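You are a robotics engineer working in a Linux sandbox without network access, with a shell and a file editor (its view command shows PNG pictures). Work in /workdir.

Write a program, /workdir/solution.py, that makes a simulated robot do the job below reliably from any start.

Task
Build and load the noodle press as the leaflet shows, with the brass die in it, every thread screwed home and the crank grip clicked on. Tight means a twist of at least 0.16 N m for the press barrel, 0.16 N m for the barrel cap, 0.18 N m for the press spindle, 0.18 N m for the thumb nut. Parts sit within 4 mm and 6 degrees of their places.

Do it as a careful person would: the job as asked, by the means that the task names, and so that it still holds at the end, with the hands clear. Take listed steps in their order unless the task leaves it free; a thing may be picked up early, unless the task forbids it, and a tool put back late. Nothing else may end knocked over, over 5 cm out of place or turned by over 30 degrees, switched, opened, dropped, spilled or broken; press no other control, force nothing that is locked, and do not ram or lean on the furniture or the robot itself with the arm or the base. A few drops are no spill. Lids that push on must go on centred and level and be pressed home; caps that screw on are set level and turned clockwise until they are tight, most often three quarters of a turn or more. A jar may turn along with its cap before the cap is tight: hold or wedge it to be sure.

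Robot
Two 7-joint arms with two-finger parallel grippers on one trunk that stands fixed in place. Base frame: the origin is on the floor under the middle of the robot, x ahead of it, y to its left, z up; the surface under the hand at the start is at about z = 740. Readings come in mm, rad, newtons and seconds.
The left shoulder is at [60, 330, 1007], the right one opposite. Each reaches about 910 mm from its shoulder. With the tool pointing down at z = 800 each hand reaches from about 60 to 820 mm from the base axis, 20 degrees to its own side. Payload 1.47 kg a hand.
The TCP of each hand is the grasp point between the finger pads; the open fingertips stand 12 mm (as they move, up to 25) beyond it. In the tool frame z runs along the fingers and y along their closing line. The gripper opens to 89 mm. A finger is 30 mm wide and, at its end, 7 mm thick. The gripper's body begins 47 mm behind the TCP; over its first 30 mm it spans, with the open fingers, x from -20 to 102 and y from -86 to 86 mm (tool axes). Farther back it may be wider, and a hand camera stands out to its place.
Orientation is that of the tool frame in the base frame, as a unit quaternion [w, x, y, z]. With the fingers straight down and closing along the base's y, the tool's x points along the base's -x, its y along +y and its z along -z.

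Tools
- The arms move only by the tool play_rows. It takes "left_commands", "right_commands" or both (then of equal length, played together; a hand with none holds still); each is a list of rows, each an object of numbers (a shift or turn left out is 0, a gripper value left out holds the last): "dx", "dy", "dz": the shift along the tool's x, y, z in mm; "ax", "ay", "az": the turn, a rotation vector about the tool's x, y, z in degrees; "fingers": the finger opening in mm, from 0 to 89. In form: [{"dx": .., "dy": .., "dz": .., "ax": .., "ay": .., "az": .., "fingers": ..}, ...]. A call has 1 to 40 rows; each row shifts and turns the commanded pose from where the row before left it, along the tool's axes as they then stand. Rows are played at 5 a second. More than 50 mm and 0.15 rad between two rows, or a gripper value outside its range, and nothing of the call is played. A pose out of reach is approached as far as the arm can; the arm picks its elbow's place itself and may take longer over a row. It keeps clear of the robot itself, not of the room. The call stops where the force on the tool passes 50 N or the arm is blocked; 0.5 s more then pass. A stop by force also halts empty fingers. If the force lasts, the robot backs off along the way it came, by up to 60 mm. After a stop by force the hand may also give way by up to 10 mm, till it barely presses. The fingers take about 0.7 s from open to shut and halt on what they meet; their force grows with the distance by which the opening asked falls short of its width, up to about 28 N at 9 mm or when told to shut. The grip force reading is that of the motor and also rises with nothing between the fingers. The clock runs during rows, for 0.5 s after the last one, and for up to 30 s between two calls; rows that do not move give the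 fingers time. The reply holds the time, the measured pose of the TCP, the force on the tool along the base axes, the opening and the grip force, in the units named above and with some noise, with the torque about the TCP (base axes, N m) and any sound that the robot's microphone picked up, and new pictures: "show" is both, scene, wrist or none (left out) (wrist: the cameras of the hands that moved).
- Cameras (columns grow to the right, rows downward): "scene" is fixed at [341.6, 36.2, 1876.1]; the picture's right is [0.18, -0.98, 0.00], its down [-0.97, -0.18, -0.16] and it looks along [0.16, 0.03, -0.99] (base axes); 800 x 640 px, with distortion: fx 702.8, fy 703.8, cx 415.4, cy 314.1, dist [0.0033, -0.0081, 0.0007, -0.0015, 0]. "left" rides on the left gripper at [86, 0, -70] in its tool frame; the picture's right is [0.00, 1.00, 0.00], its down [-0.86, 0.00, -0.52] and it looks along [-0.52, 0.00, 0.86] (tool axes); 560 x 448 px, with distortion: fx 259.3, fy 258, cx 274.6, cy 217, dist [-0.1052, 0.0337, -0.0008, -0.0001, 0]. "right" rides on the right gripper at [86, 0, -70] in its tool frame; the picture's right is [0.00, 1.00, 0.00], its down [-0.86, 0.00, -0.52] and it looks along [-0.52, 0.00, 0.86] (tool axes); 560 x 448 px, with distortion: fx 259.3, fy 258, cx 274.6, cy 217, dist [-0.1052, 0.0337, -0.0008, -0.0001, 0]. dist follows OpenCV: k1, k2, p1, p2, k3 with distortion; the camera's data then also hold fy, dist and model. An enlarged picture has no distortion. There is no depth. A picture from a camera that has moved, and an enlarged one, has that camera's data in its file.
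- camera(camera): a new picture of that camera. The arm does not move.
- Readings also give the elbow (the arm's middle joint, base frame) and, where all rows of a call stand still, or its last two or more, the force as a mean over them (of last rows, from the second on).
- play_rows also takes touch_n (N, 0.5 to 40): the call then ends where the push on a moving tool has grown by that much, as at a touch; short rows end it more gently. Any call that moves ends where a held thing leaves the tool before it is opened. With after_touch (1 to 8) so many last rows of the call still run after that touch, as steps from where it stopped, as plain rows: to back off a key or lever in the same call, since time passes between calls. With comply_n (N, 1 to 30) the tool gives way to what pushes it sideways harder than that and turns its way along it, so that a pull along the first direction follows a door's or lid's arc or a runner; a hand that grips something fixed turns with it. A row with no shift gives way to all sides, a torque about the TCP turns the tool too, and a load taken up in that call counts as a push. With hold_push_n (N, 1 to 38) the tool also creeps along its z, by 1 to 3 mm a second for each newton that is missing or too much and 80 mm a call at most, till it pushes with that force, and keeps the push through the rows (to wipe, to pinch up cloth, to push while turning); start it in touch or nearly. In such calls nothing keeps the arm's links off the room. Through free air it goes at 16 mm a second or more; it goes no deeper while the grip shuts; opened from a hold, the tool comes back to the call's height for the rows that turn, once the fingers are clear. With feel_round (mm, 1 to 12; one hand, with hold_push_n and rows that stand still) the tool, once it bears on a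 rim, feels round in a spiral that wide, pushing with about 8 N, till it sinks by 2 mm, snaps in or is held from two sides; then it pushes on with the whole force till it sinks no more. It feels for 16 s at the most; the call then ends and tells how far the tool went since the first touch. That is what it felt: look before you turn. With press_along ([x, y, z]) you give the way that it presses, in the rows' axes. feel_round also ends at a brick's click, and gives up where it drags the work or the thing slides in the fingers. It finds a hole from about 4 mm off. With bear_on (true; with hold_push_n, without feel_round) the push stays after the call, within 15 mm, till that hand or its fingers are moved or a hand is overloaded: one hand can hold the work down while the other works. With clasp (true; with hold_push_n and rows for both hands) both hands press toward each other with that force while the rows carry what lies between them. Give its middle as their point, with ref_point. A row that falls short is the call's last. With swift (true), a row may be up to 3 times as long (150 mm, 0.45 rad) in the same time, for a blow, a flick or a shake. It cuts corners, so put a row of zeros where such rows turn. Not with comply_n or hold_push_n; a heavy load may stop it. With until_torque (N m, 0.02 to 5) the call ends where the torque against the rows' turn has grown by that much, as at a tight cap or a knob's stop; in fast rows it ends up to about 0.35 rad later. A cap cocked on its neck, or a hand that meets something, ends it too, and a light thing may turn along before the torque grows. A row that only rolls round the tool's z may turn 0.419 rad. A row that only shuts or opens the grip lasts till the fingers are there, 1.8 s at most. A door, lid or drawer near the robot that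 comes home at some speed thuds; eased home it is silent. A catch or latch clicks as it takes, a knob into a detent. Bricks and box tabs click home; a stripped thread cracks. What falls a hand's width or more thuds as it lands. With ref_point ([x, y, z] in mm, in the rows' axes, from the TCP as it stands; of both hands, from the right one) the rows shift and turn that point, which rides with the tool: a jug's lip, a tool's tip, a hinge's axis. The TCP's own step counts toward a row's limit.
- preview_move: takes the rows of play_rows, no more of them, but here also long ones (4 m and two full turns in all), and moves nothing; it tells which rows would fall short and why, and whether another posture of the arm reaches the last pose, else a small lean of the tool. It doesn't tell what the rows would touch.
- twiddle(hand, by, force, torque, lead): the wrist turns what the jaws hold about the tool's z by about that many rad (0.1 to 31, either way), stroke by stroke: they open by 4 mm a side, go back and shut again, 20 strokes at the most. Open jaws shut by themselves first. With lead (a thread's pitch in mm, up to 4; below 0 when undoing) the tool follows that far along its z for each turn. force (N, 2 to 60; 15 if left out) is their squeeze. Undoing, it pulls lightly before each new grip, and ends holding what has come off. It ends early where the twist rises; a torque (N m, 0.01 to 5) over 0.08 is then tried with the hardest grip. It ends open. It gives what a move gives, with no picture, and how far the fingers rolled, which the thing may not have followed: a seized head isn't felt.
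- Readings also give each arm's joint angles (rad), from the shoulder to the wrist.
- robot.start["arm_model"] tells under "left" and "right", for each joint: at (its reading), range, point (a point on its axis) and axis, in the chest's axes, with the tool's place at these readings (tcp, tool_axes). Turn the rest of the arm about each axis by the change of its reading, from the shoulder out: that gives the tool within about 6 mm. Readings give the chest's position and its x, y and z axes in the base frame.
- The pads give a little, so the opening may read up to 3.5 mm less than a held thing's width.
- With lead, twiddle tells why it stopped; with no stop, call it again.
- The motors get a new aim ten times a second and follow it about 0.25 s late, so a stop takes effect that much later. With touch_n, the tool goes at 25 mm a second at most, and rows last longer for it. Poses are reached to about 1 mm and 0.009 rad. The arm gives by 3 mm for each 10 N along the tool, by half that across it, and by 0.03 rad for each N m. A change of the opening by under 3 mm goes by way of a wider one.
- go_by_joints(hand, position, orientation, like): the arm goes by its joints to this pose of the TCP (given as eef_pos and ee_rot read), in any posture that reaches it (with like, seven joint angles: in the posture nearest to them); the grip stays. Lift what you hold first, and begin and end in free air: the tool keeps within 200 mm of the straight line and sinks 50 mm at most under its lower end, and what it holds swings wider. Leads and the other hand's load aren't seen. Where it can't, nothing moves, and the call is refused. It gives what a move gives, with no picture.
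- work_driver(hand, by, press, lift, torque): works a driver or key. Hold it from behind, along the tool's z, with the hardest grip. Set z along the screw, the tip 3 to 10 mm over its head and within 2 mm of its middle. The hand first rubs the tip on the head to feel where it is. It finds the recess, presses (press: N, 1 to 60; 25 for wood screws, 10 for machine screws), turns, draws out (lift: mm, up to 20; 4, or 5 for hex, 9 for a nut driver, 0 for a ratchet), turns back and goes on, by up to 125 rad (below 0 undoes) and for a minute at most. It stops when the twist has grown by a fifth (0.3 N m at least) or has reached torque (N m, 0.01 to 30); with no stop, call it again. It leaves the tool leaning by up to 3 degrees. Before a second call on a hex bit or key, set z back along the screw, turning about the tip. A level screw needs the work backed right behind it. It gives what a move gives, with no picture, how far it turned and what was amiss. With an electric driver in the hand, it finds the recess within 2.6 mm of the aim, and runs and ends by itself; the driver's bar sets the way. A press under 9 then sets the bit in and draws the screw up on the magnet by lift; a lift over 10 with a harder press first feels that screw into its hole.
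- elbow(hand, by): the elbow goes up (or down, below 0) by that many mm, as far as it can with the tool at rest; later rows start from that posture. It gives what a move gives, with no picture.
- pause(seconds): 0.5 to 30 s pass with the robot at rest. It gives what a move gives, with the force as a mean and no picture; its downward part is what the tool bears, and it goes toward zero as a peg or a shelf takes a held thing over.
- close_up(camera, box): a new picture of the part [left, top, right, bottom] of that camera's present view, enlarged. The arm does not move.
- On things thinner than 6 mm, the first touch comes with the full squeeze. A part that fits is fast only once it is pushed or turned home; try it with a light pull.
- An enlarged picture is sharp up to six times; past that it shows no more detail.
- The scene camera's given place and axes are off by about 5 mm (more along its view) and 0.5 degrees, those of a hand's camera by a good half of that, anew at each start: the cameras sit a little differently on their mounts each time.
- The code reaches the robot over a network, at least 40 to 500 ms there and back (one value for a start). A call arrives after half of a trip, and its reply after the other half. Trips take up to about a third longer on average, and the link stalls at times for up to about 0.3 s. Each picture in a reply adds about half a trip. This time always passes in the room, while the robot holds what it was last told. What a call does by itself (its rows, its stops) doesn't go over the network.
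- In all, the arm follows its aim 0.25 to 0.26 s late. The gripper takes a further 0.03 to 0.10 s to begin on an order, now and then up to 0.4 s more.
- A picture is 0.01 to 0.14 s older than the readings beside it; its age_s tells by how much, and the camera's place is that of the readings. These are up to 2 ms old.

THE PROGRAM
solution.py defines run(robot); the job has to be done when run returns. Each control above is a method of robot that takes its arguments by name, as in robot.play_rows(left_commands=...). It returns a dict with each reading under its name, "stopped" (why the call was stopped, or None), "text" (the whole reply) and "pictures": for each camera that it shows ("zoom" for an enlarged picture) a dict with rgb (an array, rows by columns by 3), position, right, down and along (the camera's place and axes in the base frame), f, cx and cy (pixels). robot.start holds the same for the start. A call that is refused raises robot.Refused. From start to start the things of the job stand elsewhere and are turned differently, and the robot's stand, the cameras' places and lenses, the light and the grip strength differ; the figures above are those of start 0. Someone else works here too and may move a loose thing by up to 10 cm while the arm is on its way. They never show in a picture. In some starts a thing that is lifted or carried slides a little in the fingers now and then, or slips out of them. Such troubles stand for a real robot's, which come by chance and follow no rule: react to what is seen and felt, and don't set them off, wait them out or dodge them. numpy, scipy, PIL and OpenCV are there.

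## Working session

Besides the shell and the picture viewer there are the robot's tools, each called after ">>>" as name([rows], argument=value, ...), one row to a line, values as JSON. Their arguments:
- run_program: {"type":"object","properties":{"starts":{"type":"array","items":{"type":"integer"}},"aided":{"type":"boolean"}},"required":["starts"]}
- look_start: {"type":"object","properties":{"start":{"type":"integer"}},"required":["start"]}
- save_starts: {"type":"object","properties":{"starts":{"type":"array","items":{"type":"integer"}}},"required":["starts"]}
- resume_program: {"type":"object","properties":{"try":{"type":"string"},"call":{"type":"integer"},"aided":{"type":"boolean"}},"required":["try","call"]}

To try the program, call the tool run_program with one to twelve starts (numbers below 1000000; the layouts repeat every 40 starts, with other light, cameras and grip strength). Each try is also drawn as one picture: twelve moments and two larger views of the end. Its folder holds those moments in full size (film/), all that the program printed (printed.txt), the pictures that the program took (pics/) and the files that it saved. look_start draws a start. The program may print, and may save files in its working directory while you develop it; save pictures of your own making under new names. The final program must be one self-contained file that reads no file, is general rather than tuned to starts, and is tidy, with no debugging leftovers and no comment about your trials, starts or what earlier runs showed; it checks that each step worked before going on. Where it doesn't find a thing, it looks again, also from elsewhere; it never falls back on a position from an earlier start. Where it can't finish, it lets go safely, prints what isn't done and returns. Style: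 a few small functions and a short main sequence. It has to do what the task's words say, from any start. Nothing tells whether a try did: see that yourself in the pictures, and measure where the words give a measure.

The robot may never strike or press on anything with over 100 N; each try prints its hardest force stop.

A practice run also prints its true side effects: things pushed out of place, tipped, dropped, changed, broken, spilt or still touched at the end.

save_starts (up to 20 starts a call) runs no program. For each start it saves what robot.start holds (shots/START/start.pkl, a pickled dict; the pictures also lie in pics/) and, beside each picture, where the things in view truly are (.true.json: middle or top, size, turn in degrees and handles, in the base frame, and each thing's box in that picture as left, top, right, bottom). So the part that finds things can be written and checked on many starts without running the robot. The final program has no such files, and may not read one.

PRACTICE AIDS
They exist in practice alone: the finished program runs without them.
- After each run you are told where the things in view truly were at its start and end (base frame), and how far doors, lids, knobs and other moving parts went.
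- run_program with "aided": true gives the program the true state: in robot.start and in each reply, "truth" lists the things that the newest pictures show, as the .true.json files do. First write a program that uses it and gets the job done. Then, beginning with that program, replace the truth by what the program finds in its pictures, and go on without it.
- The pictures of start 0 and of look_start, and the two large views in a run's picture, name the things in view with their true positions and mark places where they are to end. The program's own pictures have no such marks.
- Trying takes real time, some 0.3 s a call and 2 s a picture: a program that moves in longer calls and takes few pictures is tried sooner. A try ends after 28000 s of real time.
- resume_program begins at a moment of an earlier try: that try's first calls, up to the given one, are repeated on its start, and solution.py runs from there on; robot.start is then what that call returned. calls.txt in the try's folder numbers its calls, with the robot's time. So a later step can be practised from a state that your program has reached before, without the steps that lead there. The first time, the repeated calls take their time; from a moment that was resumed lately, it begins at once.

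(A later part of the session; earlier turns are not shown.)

View /tmp/m.png

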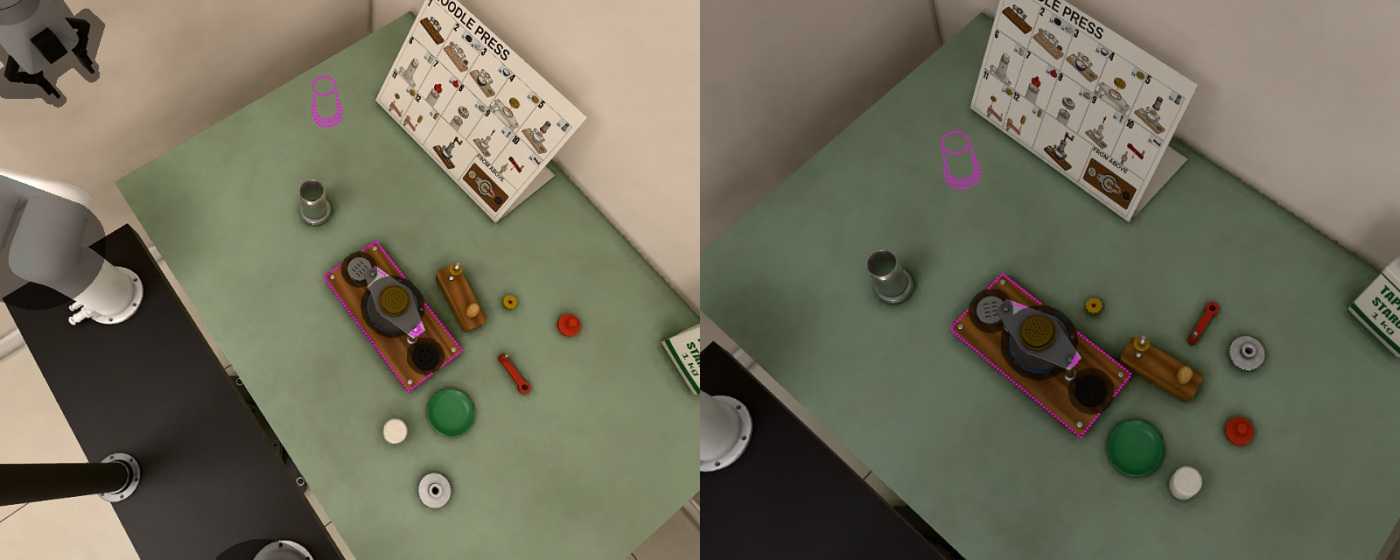

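```bash
cd /workdir && ls . src dev runs && wc -l src/* && cat dev/build.sh && cat src/a_head.py src/b_shapes.py
```

```text
.:
dev
pics
runs
shots
solution.py
src
start0

dev:
build.sh
cam7.npy
cam7left.npy
cam7right.npy
colstat.py
core.py
data.py
e1.py
e2.py
explib.py
logs.py
meas.py
meas2.py
meas3.py
meas4.py
meas5.py
mont.py
mount7.npy
pr.sh
shim.py
show.py
t_s.py
t_take.py
t_wall.py
t_wall2.py
tcal.py
tcal2.py
tdet.py
tplan.py
vcol.py
x1.py
x2.py

runs:
002_start7
003_start7
004_start7
005_start7
006_start7
007_start7
008_start7
009_start7
010_start7
011_start7
012_start7
013_start7
014_start0
015_start0
015_start10
015_start19
016_start0
016_start3
016_start4
016_start9
017_start9
018_start1
018_start9
019_start9
020_start9
021_start9
022_start1
022_start10
022_start2
022_start5
022_start6
022_start7
022_start8
022_start9
023_start1
023_start11
023_start13
023_start3
023_start46
023_start6
024_start2

src:
a_head.py
b_shapes.py
c_vision.py
d_arm.py
e_plan.py
f_bench.py
g_grasp.py
h_work.py
   90 src/a_head.py
   64 src/b_shapes.py
  219 src/c_vision.py
  202 src/d_arm.py
  102 src/e_plan.py
  147 src/f_bench.py
  130 src/g_grasp.py
  237 src/h_work.py
 1191 total
#!/bin/bash
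# build.sh [extra files]: concatenates src/*.py into dev/core.py and solution.py (+ extras)
cd /workdir; cat src/[a-z]_*.py > dev/core.py; cat dev/core.py "$@" > solution.py
"""Builds and loads the noodle press. Lengths are in mm, angles in degrees, forces in N."""
import copy
import functools
import heapq
import itertools
from dataclasses import dataclass

import cv2
import numpy as np
from scipy.ndimage import gaussian_filter1d, map_coordinates, zoom
from scipy.optimize import least_squares
from scipy.spatial.transform import Rotation

TABLE, BOARD = 740.0, 760.0
UP = np.array([0.0, 0.0, 1.0])
NOTHING = np.empty((0, 3))


class Trouble(Exception):
    """A step did not work as it should."""


# ---------------------------------------------------------------- geometry

def frame(place=(0, 0, 0), yaw=0.0, pitch=0.0, roll=0.0):
    """The 4 x 4 pose with this place and these turns about z, y and x."""
    pose = np.eye(4)
    pose[:3, :3] = Rotation.from_euler("ZYX", [yaw, pitch, roll], degrees=True).as_matrix()
    pose[:3, 3] = place
    return pose


def twist(motion):
    """The pose for a small motion: three shifts, then a rotation vector."""
    pose = frame(motion[:3])
    pose[:3, :3] = Rotation.from_rotvec(motion[3:], degrees=True).as_matrix()
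    return pose


def turned(pose, angle):
    """The pose turned about the vertical through its own place."""
    return frame(pose[:3, 3], angle) @ frame(-pose[:3, 3]) @ pose


def apply(pose, points):
    return np.asarray(points, float) @ pose[:3, :3].T + pose[:3, 3]


def heading(vector):
    return np.degrees(np.arctan2(vector[1], vector[0]))


def wrap(angle):
    return (angle + 180) % 360 - 180


def length(vectors):
    return np.linalg.norm(vectors, axis=-1)


# A shape is a list of convex pieces, each a colour and its corner points.

def ring(radius, z, x=0.0, y=0.0):
    turn = np.linspace(0, 2 * np.pi, 48, endpoint=False)
    return np.c_[x + radius * np.cos(turn), y + radius * np.sin(turn), np.full(48, z)]


def disc(colour, radius, z, x=0.0, y=0.0):
    return [(colour, ring(radius, z, x, y))]


def drum(colour, radius, low, high, top=None, bevel=0.0, x=0.0):
    side = np.vstack([ring(radius - bevel, low, x), ring(radius, low + bevel, x),
                      ring(radius, high - bevel, x), ring(radius - bevel, high, x)])
    return (disc(colour, radius - bevel, low, x) + [(colour, side)]
            + disc(top or colour, radius - bevel, high, x))


def block(colour, xs, ys, zs):
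    return [(colour, np.array(list(itertools.product(xs, ys, zs)), float))]


def moved(shape, pose):
    return [(colour, apply(pose, points)) for colour, points in shape]


def points_of(shape):
    return np.vstack([points for _, points in shape])


# ---------------------------------------------------------------- the things

SHAPES = {
    "slotted die": drum("grey", 26, 0, 14, "slotted", 0.5),
    "coarse die": drum("black", 26, 0, 14, bevel=0.5),
    "fine die": drum("brass", 26, 0, 14, bevel=0.5),
    "catch bowl": [("blue", np.vstack([ring(32, 0), ring(47, 20), ring(52.5, 46)]))]
                  + disc("grey", 50.5, 46),
    "press barrel": drum("mirror", 34.5, 0, 17, "steel") + drum("mirror", 26.7, 17, 105, "steel")[1:]
                    + disc("steel", 24.5, 105.1),
    "rice dough": drum("grey", 22.5, 0, 58, "plain", 3),
    "press piston": drum("red", 23.5, 0, 11, bevel=0.5) + drum("red", 8, 11, 31, bevel=0.5)[1:],
    "barrel cap": drum("mirror", 30.5, 0, 16.3, "grey", 0.5) + drum("grey", 12, 16.3, 28)[1:]
                  + disc("hole", 6.35, 28.1),
    "press spindle": drum("steel", 6, 0, 61.5) + drum("brass", 13, 61.5, 80)
                     + drum("steel", 5.4, 80, 89)[1:] + drum("steel", 4, 89, 107, bevel=0.7)[1:],
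    "press crank": block("red", (10, 63), (-7, 7), (2, 10)) + drum("red", 11, 0, 12)
                   + disc("hole", 5.5, 12.1) + drum("red", 9, 0, 12, x=70)
                   + drum("steel", 4, 12, 39, bevel=1.2, x=70)[1:],
    "thumb nut": drum("brass", 15, 0, 15, bevel=0.5) + disc("hole", 4.2, 15.1),
    "crank grip": [("beech", np.vstack([ring(8.8, 0), ring(11.4, 14), ring(11.4, 30), ring(8, 42)]))]
                  + disc("beech", 8, 42),
    "saucer": drum("green", 46, 0, 14),
    "rack": block("wood", (-70, 70), (-25, 25), (0, 30)),
    "stand": block("wood", (-68, 68), (-148, 148), (-20, 0))
             + [("grey", np.vstack([ring(36, 85), ring(12, 85, y=69), ring(12, 85, y=-69)]))]
             + disc("mirror", 30, 92) + disc("mirror", 7, 95, y=69) + disc("mirror", 7, 95, y=-69)
             + disc("mirror", 4, 45, 45, 36) + disc("mirror", 4, 45, 45, -36),
}
SCREWS = [disc("grey", 4.65, 1.4, x, y) for x in (-56, 56) for y in (-136, 136)]
IN_RACK = {"press spindle": frame((44.6, 0, 6)), "crank grip": frame((-40.5, 0, 30))}
BOWL, CRANK, GRIP = "catch bowl", "press crank", "crank grip"
PIN = frame((70, 0, 12))        # the grip's place on the crank


@dataclass(frozen=True)
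class Step:
    """How a part goes in. `rim`, `rest` and `seat` are heights of its foot over the stand's board."""
    width: float                # between the fingers
    bite: float                 # the fingertips' height over its foot
    rim: float                  # where it reaches the mouth of its place
    rest: float                 # where it is let go
    seat: float                 # where it is home
    aside: float = 0.0          # its place along the board
    lead: float = 0.0           # its thread's pitch
    torque: float = 0.0


STEPS = {
    "slotted die": Step(52, 4.5, 0, -4.5, -5, aside=115),
    "coarse die": Step(52, 4.5, 0, -4.5, -5, aside=-115),
    "catch bowl": Step(7, 22, 5, 0, 0),
    "fine die": Step(52, 4.5, 92, 87, 85),
    "press barrel": Step(53.5, 75, 99, 90, 85, lead=3, torque=0.25),
    "rice dough": Step(44.5, 42, 190, 152, 99),
    "press piston": Step(16, 19, 190, 174, 157),
    "barrel cap": Step(61.5, 4, 190, 183, 178, lead=3, torque=0.25),
    "press spindle": Step(26, 63, 206, 200, 188, lead=4, torque=0.27),
    "press crank": Step(22, 2.5, 295, 268, 268),
    "thumb nut": Step(29, 3.5, 295, 288, 280, lead=1.25, torque=0.27),
    "crank grip": Step(22.5, 20, 307, 280, 280),
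}
```

```bash
cd /workdir && cat src/c_vision.py
```

```text
# ---------------------------------------------------------------- seeing

def first(items):
    return items[0]


def round_brush(radius):
    return cv2.getStructuringElement(cv2.MORPH_ELLIPSE, (2 * radius + 1,) * 2)


def table_colour(picture):
    rgb = picture["rgb"][::3, ::3].reshape(-1, 3) + 4.0
    return np.median(rgb[(rgb[:, 1] > np.maximum(rgb[:, 0], 40)) & (rgb[:, 1] > 1.1 * rgb[:, 2])], 0)


def sort_colours(rgb, table):
    """Masks by colour name, and the brightness; both are judged against the table's colour."""
    red, light, blue = np.moveaxis(np.log((np.maximum(rgb, 0) + 4) / table), -1, 0)
    red, blue = red - light, blue - light
    black = (light < -1.05) & (red < 0.4)
    grey = (red > -0.03) & (red < 0.28) & (red + blue > 0.12) & ~black
    brass = (blue < -0.5) & (red > 0.1) & (red < 0.3 - 0.12 * blue) & ~black
    scarlet = red > 0.7 - 0.15 * blue
    masks = dict(
        table=(abs(red) < 0.08) & (blue > -0.6) & (blue < 0.12) & ~grey & ~black,
        wood=(red > 0.35) & (blue < -0.2) & ~brass & ~scarlet,
        beech=(red > 0.25) & (red < 0.58) & (blue < -0.15) & (light > -0.45) & ~brass,
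        blue=(blue > 0.2) & (red < 0.05), green=(red < -0.25) & (blue < 0),
        grey=grey, black=black, steel=grey | black, brass=brass, red=scarlet)
    return masks, np.float32(np.nan_to_num(light))


class View:
    """A picture with its camera's pose, which `mount` corrects; the shape `screen` hides a part of it."""

    def __init__(self, picture, mount=np.eye(4), screen=(), table=None):
        self.picture, self.screen = picture, screen
        self.table = table_colour(picture) if table is None else table
        self.given = frame(picture["position"])
        self.given[:3, :3] = np.transpose([picture[k] for k in ("right", "down", "along")])
        self.pose = self.given @ mount

    def pixels(self, points):
        lens = self.picture
        local = apply(np.linalg.inv(self.pose), points)
        depth = np.maximum(local[..., 2], 0.5 * length(local[..., :2]) + 1e-6)
        x, y = local[..., 0] / depth, local[..., 1] / depth
        k1, k2, p1, p2, k3 = lens.get("dist", np.zeros(5))
        r2 = x * x + y * y
        scale = 1 + r2 * (k1 + r2 * (k2 + r2 * k3))
        u = x * scale + 2 * p1 * x * y + p2 * (r2 + 2 * x * x)
        v = y * scale + 2 * p2 * x * y + p1 * (r2 + 2 * y * y)
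        return np.stack([lens["f"] * u + lens["cx"], lens.get("fy", lens["f"]) * v + lens["cy"]], -1)

    def paint(self, shape, project=None, size=None):
        """A picture of the shape's piece numbers; -1 is the background."""
        canvas = np.full(size or self.picture["rgb"].shape[:2], -1, np.int16)
        distance = [length(points.mean(0) - self.pose[:3, 3]) for _, points in shape]
        for i in np.argsort(distance)[::-1]:
            corners = np.clip((project or self.pixels)(shape[i][1]), -3000, 3000)
            cv2.fillConvexPoly(canvas, cv2.convexHull(np.int32(corners * 16)), int(i), shift=4)
        return canvas

    def covered(self):
        return cv2.dilate(np.uint8(self.paint(self.screen) >= 0), round_brush(int(self.picture["f"] / 100))) > 0

    def edges(self, shape):
        """Points on the pieces' visible outlines, their normals, and the colours inside and outside."""
        pieces, found = self.paint(shape), []
        for i, (_, corners) in enumerate(shape):
            hull = cv2.convexHull(np.float32(self.pixels(corners)), returnPoints=False)[:, 0]
            loop = corners[np.append(hull, hull[0])]
            run = np.append(0, np.cumsum(length(np.diff(self.pixels(loop), axis=0))))
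            steps = np.linspace(0, run[-1], max(12, int(run[-1] / 4)), endpoint=False)
            points = np.transpose([np.interp(steps, run, axis) for axis in loop.T])
            spots = self.pixels(points)
            normals = (np.roll(spots, -1, 0) - np.roll(spots, 1, 0))[:, ::-1] * (1, -1)
            normals /= length(normals)[:, None] + 1e-9
            inside, outside = (map_coordinates(pieces, (spots + by * normals).T[::-1], order=0, cval=-1)
                               for by in (-1.5, 2.5))
            shown = (inside == i) & ~map_coordinates(self.covered, spots.T[::-1], order=0)
            found.append([values[shown] for values in (points, normals, inside, outside)])
        points, normals, inside, outside = map(np.concatenate, zip(*found))
        names = np.array([colour for colour, _ in shape] + [""])
        return points, normals, names[inside], names[outside]

    def evidence(self, points, normals, inside, outside, reach):
        """Along each normal: offsets in pixels, and how clear an edge of the right colours lies at each."""
        offsets = np.arange(-2 * reach, 2 * reach + 1) / 2
        where = np.float32(self.pixels(points)[:, None] + offsets[:, None] * normals[:, None])
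        smooth = cv2.GaussianBlur(np.float32(self.picture["rgb"]), (0, 0), 0.7)
        lines = cv2.remap(smooth, where, None, cv2.INTER_CUBIC, borderMode=cv2.BORDER_REPLICATE)
        slope = length(gaussian_filter1d(lines, 1.5, axis=1, order=1))
        peaks = (slope > np.roll(slope, 1, 1)) & (slope >= np.roll(slope, -1, 1))
        peaks = peaks * slope ** 2 / (slope ** 2 + 2.0 ** 2)
        for colour, mask in sort_colours(lines, self.table)[0].items():
            inner, outer = (inside == colour)[:, None], (outside == colour)[:, None]
            agrees = (np.roll(mask, 5, 1) == inner) & (np.roll(mask, -5, 1) == outer)
            peaks = np.where((inner | outer) & ~agrees, 0.4 * peaks, peaks)
        return offsets, peaks

    def refine(self, shape, pose, spans, pivot=None):
        """Fits the shape's outlines to the picture's edges: (share of them found, pose).

        `spans` tells how far it may shift along and turn about the axes of the frame `pivot`."""
        pivot = frame(pose[:3, 3]) if pivot is None else pivot
        free = np.diag(np.array(spans, float))[np.flatnonzero(spans)]
        count = min(41, int(5000 ** (1 / len(free))) | 1)
        trials = np.array(list(itertools.product(np.linspace(-1, 1, count), repeat=len(free))))

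        def motion(amounts):
            return pivot @ twist(amounts @ free) @ np.linalg.inv(pivot)

        for coarse in (True, True, False):
            points, normals, *colours = self.edges(moved(shape, pose))
            if len(points) < 10:
                return 0.0, pose
            scale = self.picture["f"] / length(points - self.pose[:3, 3]).mean()
            shifts = [self.pixels(apply(motion(0.1 * unit), points)) - self.pixels(points) for unit in np.eye(len(free))]
            slopes = 10 * (shifts * normals).sum(-1).T
            offsets, edges = self.evidence(points, normals, *colours, int(abs(slopes).sum(1).max() + scale + 5))
            amounts = np.zeros(len(free))
            if coarse:
                blurred = gaussian_filter1d(edges, max(2, 0.8 * scale, 2 * abs(slopes).max() / count), axis=1)
                cells = np.int32(2 * (trials @ slopes.T - offsets[0]) + 0.5)
                amounts = trials[blurred[np.arange(len(points)), cells].sum(1).argmax()]
            for width in np.maximum(0.8, scale * np.repeat([0.6, 0.4], 5)):
                pull = edges * np.exp(-0.5 * ((offsets - (slopes @ amounts)[:, None]) / width) ** 2)
                weights, aims = pull.max(1), pull @ offsets / (pull.sum(1) + 1e-9)
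                stiffness = (slopes.T * weights) @ slopes + 10 * width ** 2 * np.eye(len(free))
                amounts = np.linalg.solve(stiffness, (slopes.T * weights) @ aims)
            pose = motion(amounts) @ pose
        return weights.mean(), pose


class Plan:
    """A view redrawn as a map of the table and sorted into colours."""
    AREA, CELL = np.array([[180, -690], [1080, 690]]), 1.5

    def __init__(self, view):
        self.view = view
        cells = np.meshgrid(*[np.arange(*span, self.CELL) for span in self.AREA.T])
        where = np.float32(view.pixels(np.dstack([*cells, np.full_like(cells[0], TABLE)])))
        rgb = np.where(view.covered[..., None], np.nan, np.float32(view.picture["rgb"]))
        rgb = cv2.remap(rgb, where, None, cv2.INTER_LINEAR, borderValue=(np.nan,) * 3)
        masks, light = sort_colours(rgb, view.table)
        self.colours = {name: np.uint8(mask) for name, mask in masks.items()}
        small, white = round_brush(2), masks["grey"] & (light > 0)
        inside = cv2.erode(cv2.morphologyEx(self.colours["grey"], cv2.MORPH_CLOSE, small), small)
        marked = cv2.dilate((cv2.morphologyEx(light, cv2.MORPH_BLACKHAT, small) > 0.16) & inside, round_brush(6))
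        self.colours.update(
            slotted=marked & (white | inside), plain=white & (1 - marked), seen=np.uint8(rgb[..., 0] >= 0),
            ground=np.uint8(masks["table"] | masks["wood"] & ~masks["beech"] | masks["green"]),
            hole=np.uint8(light < cv2.GaussianBlur(light, (0, 0), 6) - 0.15))

    def cells(self, points):
        """Where these points appear in the map."""
        eye = self.view.pose[:3, 3]
        rays = points - eye
        places = eye[:2] + rays[..., :2] * (eye[2] - TABLE) / np.maximum(-rays[..., 2:], 20)
        return (places - self.AREA[0]) / self.CELL

    def slide(self, shape, pose, reach):
        """Slides the shape by up to `reach` to where its colours match best: (score up to 1, pose)."""
        shape = moved(shape, pose)
        corners, eye = points_of(shape), self.view.pose[2, 3]
        gain = (eye - TABLE) / max(eye - corners[:, 2].mean(), 20) / self.CELL
        outline, margin = self.cells(corners), int(reach * gain)
        low = outline.min(0).astype(int) - 6
        size = outline.max(0).astype(int) + 7 - low
        if size.max() > 400:
            return 0.0, pose
        pieces = self.view.paint(shape, lambda points: self.cells(points) - low, tuple(size[::-1]))
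        body = np.uint8(pieces >= 0)
        border = cv2.dilate(body, round_brush(5)) - cv2.dilate(body, round_brush(1))
        masks = {}
        for i, (colour, _) in enumerate(shape):
            if colour in self.colours and (pieces == i).any():
                masks[colour] = masks.get(colour, False) | (pieces == i)

        def share(colour, mask):
            window = cv2.warpAffine(self.colours[colour], np.c_[np.eye(2), margin - low], tuple(size + 2 * margin))
            return cv2.matchTemplate(window, np.uint8(mask), cv2.TM_CCORR) / mask.sum()

        weights = {colour: mask.sum() ** 0.5 for colour, mask in masks.items()}
        score = sum(weight * share(colour, masks[colour]) for colour, weight in weights.items())
        score = score / (sum(weights.values()) + 1e-9) * (0.3 + 0.7 * share("table" if "wood" in masks else "ground", border))
        _, best, _, cell = cv2.minMaxLoc(score)
        return best, frame((*(np.array(cell) - margin) / gain, 0)) @ pose

    def search(self, shape, rests, tile=90):
        """The best matches of a shape on the table; `rests` are its possible poses at x = y = 0."""
        main = next(colour for colour, _ in shape if colour in self.colours)
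        window = (int(1.5 * tile / self.CELL),) * 2
        likely = np.minimum(cv2.boxFilter(self.colours[main], cv2.CV_32F, window, normalize=False) / 50,
                            cv2.boxFilter(self.colours["ground"], cv2.CV_32F, window) / 0.25)
        found = []
        for spot in itertools.product(*[np.arange(low + tile / 2, high, tile) for low, high in self.AREA.T]):
            poses = [frame((*spot, 0)) @ rest for rest in rests]
            middle = self.cells(apply(poses[0], points_of(shape).mean(0)))
            if map_coordinates(likely, middle[::-1, None], order=0)[0] > 1:
                found.append(max((self.slide(shape, pose, 0.6 * tile) for pose in poses), key=first))
        found = sorted(found, key=first, reverse=True)[:6]
        for turn in (8, 3) if len(rests) > 1 else (0, 0):
            found = [max((self.slide(shape, turned(pose, by), 12) for by in {-turn, 0, turn}), key=first)
                     for _, pose in found]
        return found

    def blocked(self, known):
        """The cells where something large, other than the known shape, hides the table."""
        table = self.colours["table"] | (self.view.paint(known, self.cells, self.colours["table"].shape) >= 0)
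        other = 1 - cv2.morphologyEx(table, cv2.MORPH_OPEN, round_brush(6))
        large = cv2.morphologyEx(other, cv2.MORPH_OPEN, np.ones((53, 53), np.uint8))
        for _ in range(30):
            large = cv2.dilate(large, None) & other
        return large
```

```bash
cd /workdir && cat src/d_arm.py src/e_plan.py
```

```text
# ---------------------------------------------------------------- the arms
# A stance is the vector (x, y, z, yaw, tilt, lean) of a tool. With all angles 0 its fingers point
# down and its camera lies toward +x; tilt turns it about the closing line and lifts the camera.

def tools(stances):
    """The tool poses of one or many stances."""
    flat = np.reshape(stances, (-1, 6))
    poses = np.tile(np.eye(4), (len(flat), 1, 1))
    poses[:, :3, :3] = Rotation.from_euler("ZYX", flat[:, 3:] * (1, -1, 1) + (0, 0, 180), degrees=True).as_matrix()
    poses[:, :3, 3] = flat[:, :3]
    return poses.reshape(*np.shape(stances)[:-1], 4, 4)


def stance_of(tool):
    yaw, pitch, roll = Rotation.from_matrix(tool[:3, :3]).as_euler("ZYX", degrees=True)
    return np.append(tool[:3, 3], (yaw, -pitch, wrap(roll - 180)))


def holding(point, place, angles):
    """The stance with these angles that brings a point of the tool to a place."""
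    return np.append(place - apply(tools((0, 0, 0, *angles)), point), angles)


def raised(stance, height):
    return stance + (0, 0, height, 0, 0, 0)


def between(start, goal, step, turn=7.0):
    """Evenly spaced stances from just after `start` up to `goal`."""
    way = goal - start
    count = int(max(length(way[:3]) / step, length(way[3:]) / turn)) + 1
    return np.linspace(start, goal, count + 1)[1:]


def row(start, goal, share=1.0):
    """The row that leads from one tool pose to another, or that share of it."""
    step = np.linalg.inv(start) @ goal
    amounts = np.append(step[:3, 3], Rotation.from_matrix(step[:3, :3]).as_rotvec(degrees=True))
    return dict(zip(("dx", "dy", "dz", "ax", "ay", "az"), (share * amounts).tolist()))


def fingertip(opening):
    """How far the fingertips stand beyond the TCP."""
    return np.sqrt(55 ** 2 - (opening / 2 - 9) ** 2) - 29.7


def hand_shape(opening):
    """Blocks that enclose the hand, in the tool's frame."""
    tip, inner = fingertip(opening), opening / 2
    shape = (block("hand", (-29, 29), (-54, 54), (-44, -75)) + block("hand", (-40, 40), (-54, 54), (-75, -150))
             + block("hand", (-64, -35), (-22, 22), (-77, -125)) + block("hand", (40, 114), (-22, 22), (-64, -140))
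             + block("hand", (-48, 48), (-48, 48), (-150, -290)))
    for side in (-1, 1):
        shape += block("hand", (-15, 15), (side * inner, side * (inner + 7)), (tip, tip - 14))
        shape += block("hand", (-15, 15), (side * inner, side * (inner + 13)), (tip - 14, tip - 40))
        links = [(inner, tip - 40), (0, -50), (inner + 16, tip - 38), (min(inner + 60, 95), tip - 78)]
        shape += [("hand", np.array([(x, side * y, z) for x in (-18, 18) for y, z in links]))]
    return shape


@functools.cache
def hand_points(opening):
    """Points that cover the hand's surface."""
    found = []
    for _, corners in hand_shape(opening):
        box = corners.reshape(2, 2, 2, 3)
        counts = [int(length(np.diff(box, axis=i)).max() / gap) + 2 for i, gap in enumerate((11, 11, 22))]
        grid = zoom(box, (*np.divide(counts, 2), 1), order=1)
        skin = np.ones(counts, bool)
        skin[1:-1, 1:-1, 1:-1] = False
        found.append(grid[skin])
    return np.vstack(found)


class Arm:
    def __init__(self, robot, side):
        start = robot.start
        self.robot, self.side, self.sign = robot, side, 1 if side == "left" else -1
        self.shoulder = np.add(start["chest position"], start["arm_model"][side]["point"][0])
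        self.parking = np.array([250, 560 * self.sign, 1080, 100 * self.sign, 0, 0], float)
        self.mount = np.eye(4)      # the correction of its camera's pose
        self.stand = None           # the stand's pose as this arm measures it
        self.load = None            # its hold on a part
        self.note(start, anew=True)
        self.whole = View(start["pictures"][side])
        self.camera = np.linalg.inv(self.tool) @ self.whole.given

    def note(self, reply, anew=False):
        """Takes in the readings; `anew` if the commanded pose has become the measured one."""
        self.opening, self.elbow, self.joints = (reply[f"{self.side}_{key}"] for key in ("opening", "elbow", "joint angles"))
        self.tool = frame(reply[self.side + "_eef_pos"])
        self.tool[:3, :3] = Rotation.from_quat(np.roll(reply[self.side + "_ee_rot"], -1)).as_matrix()
        if anew:
            self.stance = stance_of(self.tool)
            wrist = self.bearing(self.stance) + self.sign * np.degrees(self.joints[6])
            self.stance[3] = wrist + wrap(self.stance[3] - wrist)

    def bearing(self, places):
        return heading((places[..., :3] - self.shoulder).T)

    def unwound(self, stance):
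        """The same stance with its yaw in the wrist's range."""
        bearing = self.bearing(stance)
        return np.array([*stance[:3], bearing + wrap(stance[3] - bearing), *stance[4:]])

    def wrists(self, stances):
        """The two centres of the wrist: on the tool's axis, and at the end of the forearm."""
        poses = tools(stances)
        along = poses[:, :3, 2]
        outer = poses[:, :3, 3] - 247 * along
        across = np.cross(along, np.cross(outer - self.shoulder, along))
        return outer, outer - 76 * across / length(across)[:, None]

    def strain(self, stances):
        """How near these stances come to the arm's limits; over 1 is out of reach."""
        outer, inner = self.wrists(stances)
        span = length(inner - self.shoulder)
        roll = np.arccos(np.clip(((outer - inner) * tools(stances)[:, :3, 0]).sum(1) / 76, -1, 1))
        wound = np.maximum(np.degrees(roll), abs(stances[:, 3] - self.bearing(stances)))
        return max(span.max() / 641, 230 / span.min(), wound.max() / 150)

    def body(self, stances, opening, load=NOTHING):
        """Points on the hand, its load and the forearm's underside, at all these stances."""
        poses = tools(stances)
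        hand = np.vstack([hand_points(round(opening)), load]) @ poses[:, :3, :3].mT + poses[:, None, :3, 3]
        outer, inner = self.wrists(stances)
        span = length(inner - self.shoulder)[:, None]
        ahead = (inner - self.shoulder) / span
        aside = np.cross(UP, ahead) / length(ahead[:, :2])[:, None]
        foot = (span ** 2 + 297 ** 2 - 351 ** 2) / (2 * span)
        elbow = self.shoulder + foot * ahead + np.sqrt(np.maximum(297 ** 2 - foot ** 2, 0)) * np.cross(ahead, aside)
        spine = np.vstack([np.linspace(elbow, inner, 16), np.linspace(inner, outer, 4)]) - 60 * UP
        forearm = spine + np.linspace(-80, 80, 9)[:, None, None, None] * aside
        return np.vstack([hand.reshape(-1, 3), forearm.reshape(-1, 3)])

    def play(self, rows, **options):
        """Plays rows; tells whether a touch that was asked for ended them."""
        reply = self.robot.play_rows(**{self.side + "_commands": rows}, **options)
        self.note(reply)
        short = "out of reach" in reply["text"]
        if reply["stopped"] or short or "hold_push_n" in options:
            self.note(self.robot.play_rows(**{self.side + "_commands": [{}]}), anew=True)
        if self.load and ("left the tool" in reply["text"] or self.opening < 1):
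            name, self.load = self.load.name, None
            raise Trouble(f"the {name} slipped out of the fingers")
        if short or reply["stopped"] and not options:
            raise Trouble(f"the {self.side} arm was stopped: {reply['stopped'] or 'out of reach'}")
        return bool(reply["stopped"])

    def move(self, *goals, step=40.0, **options):
        """Goes through the stances in straight legs; tells whether a touch ended it."""
        path = [self.stance]
        for goal in goals:
            path += [*between(path[-1], goal, step), goal]
        poses = tools(np.array(path))
        rows = [row(a, b) for a, b in zip(poses, poses[1:])]
        for start in range(0, len(rows), 40):
            if self.play(rows[start:start + 40], **options):
                return True
        self.stance = path[-1]
        return False

    def unfold(self):
        """From its parking, takes the posture in which the shoulder can turn across the table."""
        if self.joints[1] < 0:
            orientation = np.roll(Rotation.from_matrix(tools(self.parking)[:3, :3]).as_quat(), 1)
            self.note(self.robot.go_by_joints(hand=self.side, position=self.parking[:3].tolist(), orientation=orientation.tolist(),
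                                              like=[-2.5, 1.2, 2.4, 2.2, -0.7, 1.9, 1.7]), anew=True)

    def settle(self, goal, point=(0, 0, 0), tolerance=0.4, step=10.0):
        """Goes to a stance nearby and corrects until this point of the tool is in its place."""
        self.move(goal, step=step)
        for _ in range(6):
            miss = apply(tools(goal), point) - apply(self.tool, point)
            if length(miss * (1, 1, 0.5)) < tolerance:
                break
            self.play([row(self.tool, tools(goal), 0.7), {}])

    def fingers(self, opening):
        self.play([{"fingers": float(min(opening, 89))}])

    def view(self, around=None):
        """A new picture of the hand's camera: whole, or enlarged about some points."""
        if around is None:
            picture = self.robot.camera(camera=self.side)["pictures"][self.side]
        else:
            self.whole.pose = self.tool @ self.camera @ self.mount
            spots, limit = self.whole.pixels(around), np.array(self.whole.picture["rgb"].shape[1::-1])
            size = limit * np.clip((np.ptp(spots, axis=0) / limit).max() + 0.1, 0.2, 1)
            corner = np.clip((spots.min(0) + spots.max(0) - size) / 2, 0, limit - size)
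            box = [int(value) for value in (*corner, *(corner + size))]
            picture = self.robot.close_up(camera=self.side, box=box)["pictures"]["zoom"]
        shape = hand_shape(self.opening)
        return View(picture, self.mount, moved(shape[:1] + shape[5:], self.tool), self.whole.table)

    def shape(self):
        """Pieces that enclose the whole arm."""
        joints = [self.shoulder, self.elbow, apply(self.tool, (0, 0, -250))]
        rings = [ring(90, z, x, y) for x, y, z in joints]
        return moved(hand_shape(self.opening), self.tool) + [("arm", np.vstack(rings[i:i + 2])) for i in (0, 1)]


# ---------------------------------------------------------------- finding room

TRAVEL_GAP = 16                 # the room kept on the way
GAPS = (12, 8, 5, 2)            # the room that is tried for beside the hand at work
SLACK = 12                      # by how much the fingers are opened wider than a part


class Relief:
    """A height map of a shape and of `walls`, which are heights in the cells of a Plan."""
    CORNER, SIZE, CELL = np.array([0, -900]), (900, 620), 2.0

    def __init__(self, shape, walls, target=()):
        onto = np.c_[np.eye(2) * Plan.CELL, Plan.AREA[0] - self.CORNER] / self.CELL
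        heights = np.maximum(self.drawn(shape), cv2.warpAffine(walls, onto, self.SIZE[::-1], flags=cv2.INTER_NEAREST))
        own = self.drawn(target)
        self.maps = {gap: np.maximum(cv2.dilate(heights, round_brush(round(gap / self.CELL))), own) for gap in GAPS}
        brush = round_brush(round(TRAVEL_GAP / self.CELL))
        self.maps[TRAVEL_GAP] = cv2.dilate(heights, brush) + TRAVEL_GAP

    @classmethod
    def drawn(cls, shape):
        heights = np.full(cls.SIZE, TABLE, np.float32)
        for _, points in sorted(shape, key=lambda piece: piece[1][:, 2].max()):
            hull = cv2.convexHull(np.int32(np.round((points[:, :2] - cls.CORNER) / cls.CELL)))
            cv2.fillConvexPoly(heights, hull, float(points[:, 2].max()))
        return heights

    def clear(self, points, gap=TRAVEL_GAP):
        columns, rows = np.int32((points[:, :2] - self.CORNER) / self.CELL + 0.5).T
        below = self.maps[gap][np.clip(rows, 0, self.SIZE[0] - 1), np.clip(columns, 0, self.SIZE[1] - 1)]
        return bool((points[:, 2] > below).all())


@dataclass
class Approach:
    """A stance at work, the stance above it from which the arm may travel, and how poor they are."""
    cost: float
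    arm: Arm
    stance: np.ndarray
    hover: np.ndarray


def cost(option):
    return option.cost


def approach(arm, relief, stance, openings, least, load=NOTHING):
    """Rates going straight down to a stance, from at least `least` above it; None if it can't be done."""
    stance = arm.unwound(stance)
    if arm.strain(np.array([stance, raised(stance, least)])) > 1:
        return None
    if not relief.clear(arm.body(stance[None], min(openings)), GAPS[-1]):
        return None
    hovers = (raised(stance, least + extra) for extra in (0, 20, 40, 70, 100, 140, 190))
    hover = next((h for h in hovers if relief.clear(arm.body(h[None], max(openings), load))), None)
    if hover is None or arm.strain(hover[None]) > 1:
        return None
    points = arm.body(between(hover, stance, 25), max(openings))
    gap = next((gap for gap in GAPS if relief.clear(points, gap)), None)
    if gap is None:
        return None
    return Approach(60 / gap + 0.4 * abs(stance[4]) + 0.03 * (hover[2] - stance[2])
                    + 0.03 * abs(stance[3] - arm.bearing(stance)) + 40 * max(0, arm.strain(hover[None]) - 0.9),
                    arm, stance, hover)


def route(arm, relief, goal, opening, load=NOTHING, start=None):
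    """The shortest chain of straight legs to the goal that is free and in reach; None if there is none."""
    start = arm.stance if start is None else start
    stops = [start, goal]
    for end, height, inward in itertools.product((start, goal), (0, 50, 120, 200, 300), (0, 0.25)):
        stop = raised(end, height)
        stop[:2] += inward * (arm.shoulder[:2] - end[:2])
        stops.append(stop)
    for bearing, distance, z in itertools.product((-40, -10, 25), (380, 500), (950, 1120)):
        place = apply(frame(arm.shoulder, bearing * arm.sign), (distance, 0, 0))
        stops.append(np.array([*place[:2], z, *(start[3:] + goal[3:]) / 2]))

    def effort(a, b):
        return max(length((stops[a] - stops[b])[:3]), 4 * length((stops[a] - stops[b])[3:])) + 60 * (a != b)

    def free(a, b):
        way = between(stops[a], stops[b], 22)
        if a == 0 and not length((stops[b] - start)[[0, 1, 3, 4, 5]]):
            way = way[-1:]      # straight up is always a way out
        return arm.strain(way) <= max(1, arm.strain(start[None])) and all(
            relief.clear(arm.body(part, opening, load)) for part in np.array_split(way, len(way) // 8 + 1))

    queue, reached = [(0.0, 0.0, [0])], set()
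    while queue:
        _, spent, path = heapq.heappop(queue)
        if path[-1] in reached or len(path) > 1 and not free(*path[-2:]):
            continue
        if path[-1] == 1:
            return [stops[i] for i in path[1:]]
        reached.add(path[-1])
        for i in set(range(len(stops))) - reached:
            total = spent + effort(path[-1], i)
            heapq.heappush(queue, (total + effort(i, 1), total, path + [i]))
    return None
```

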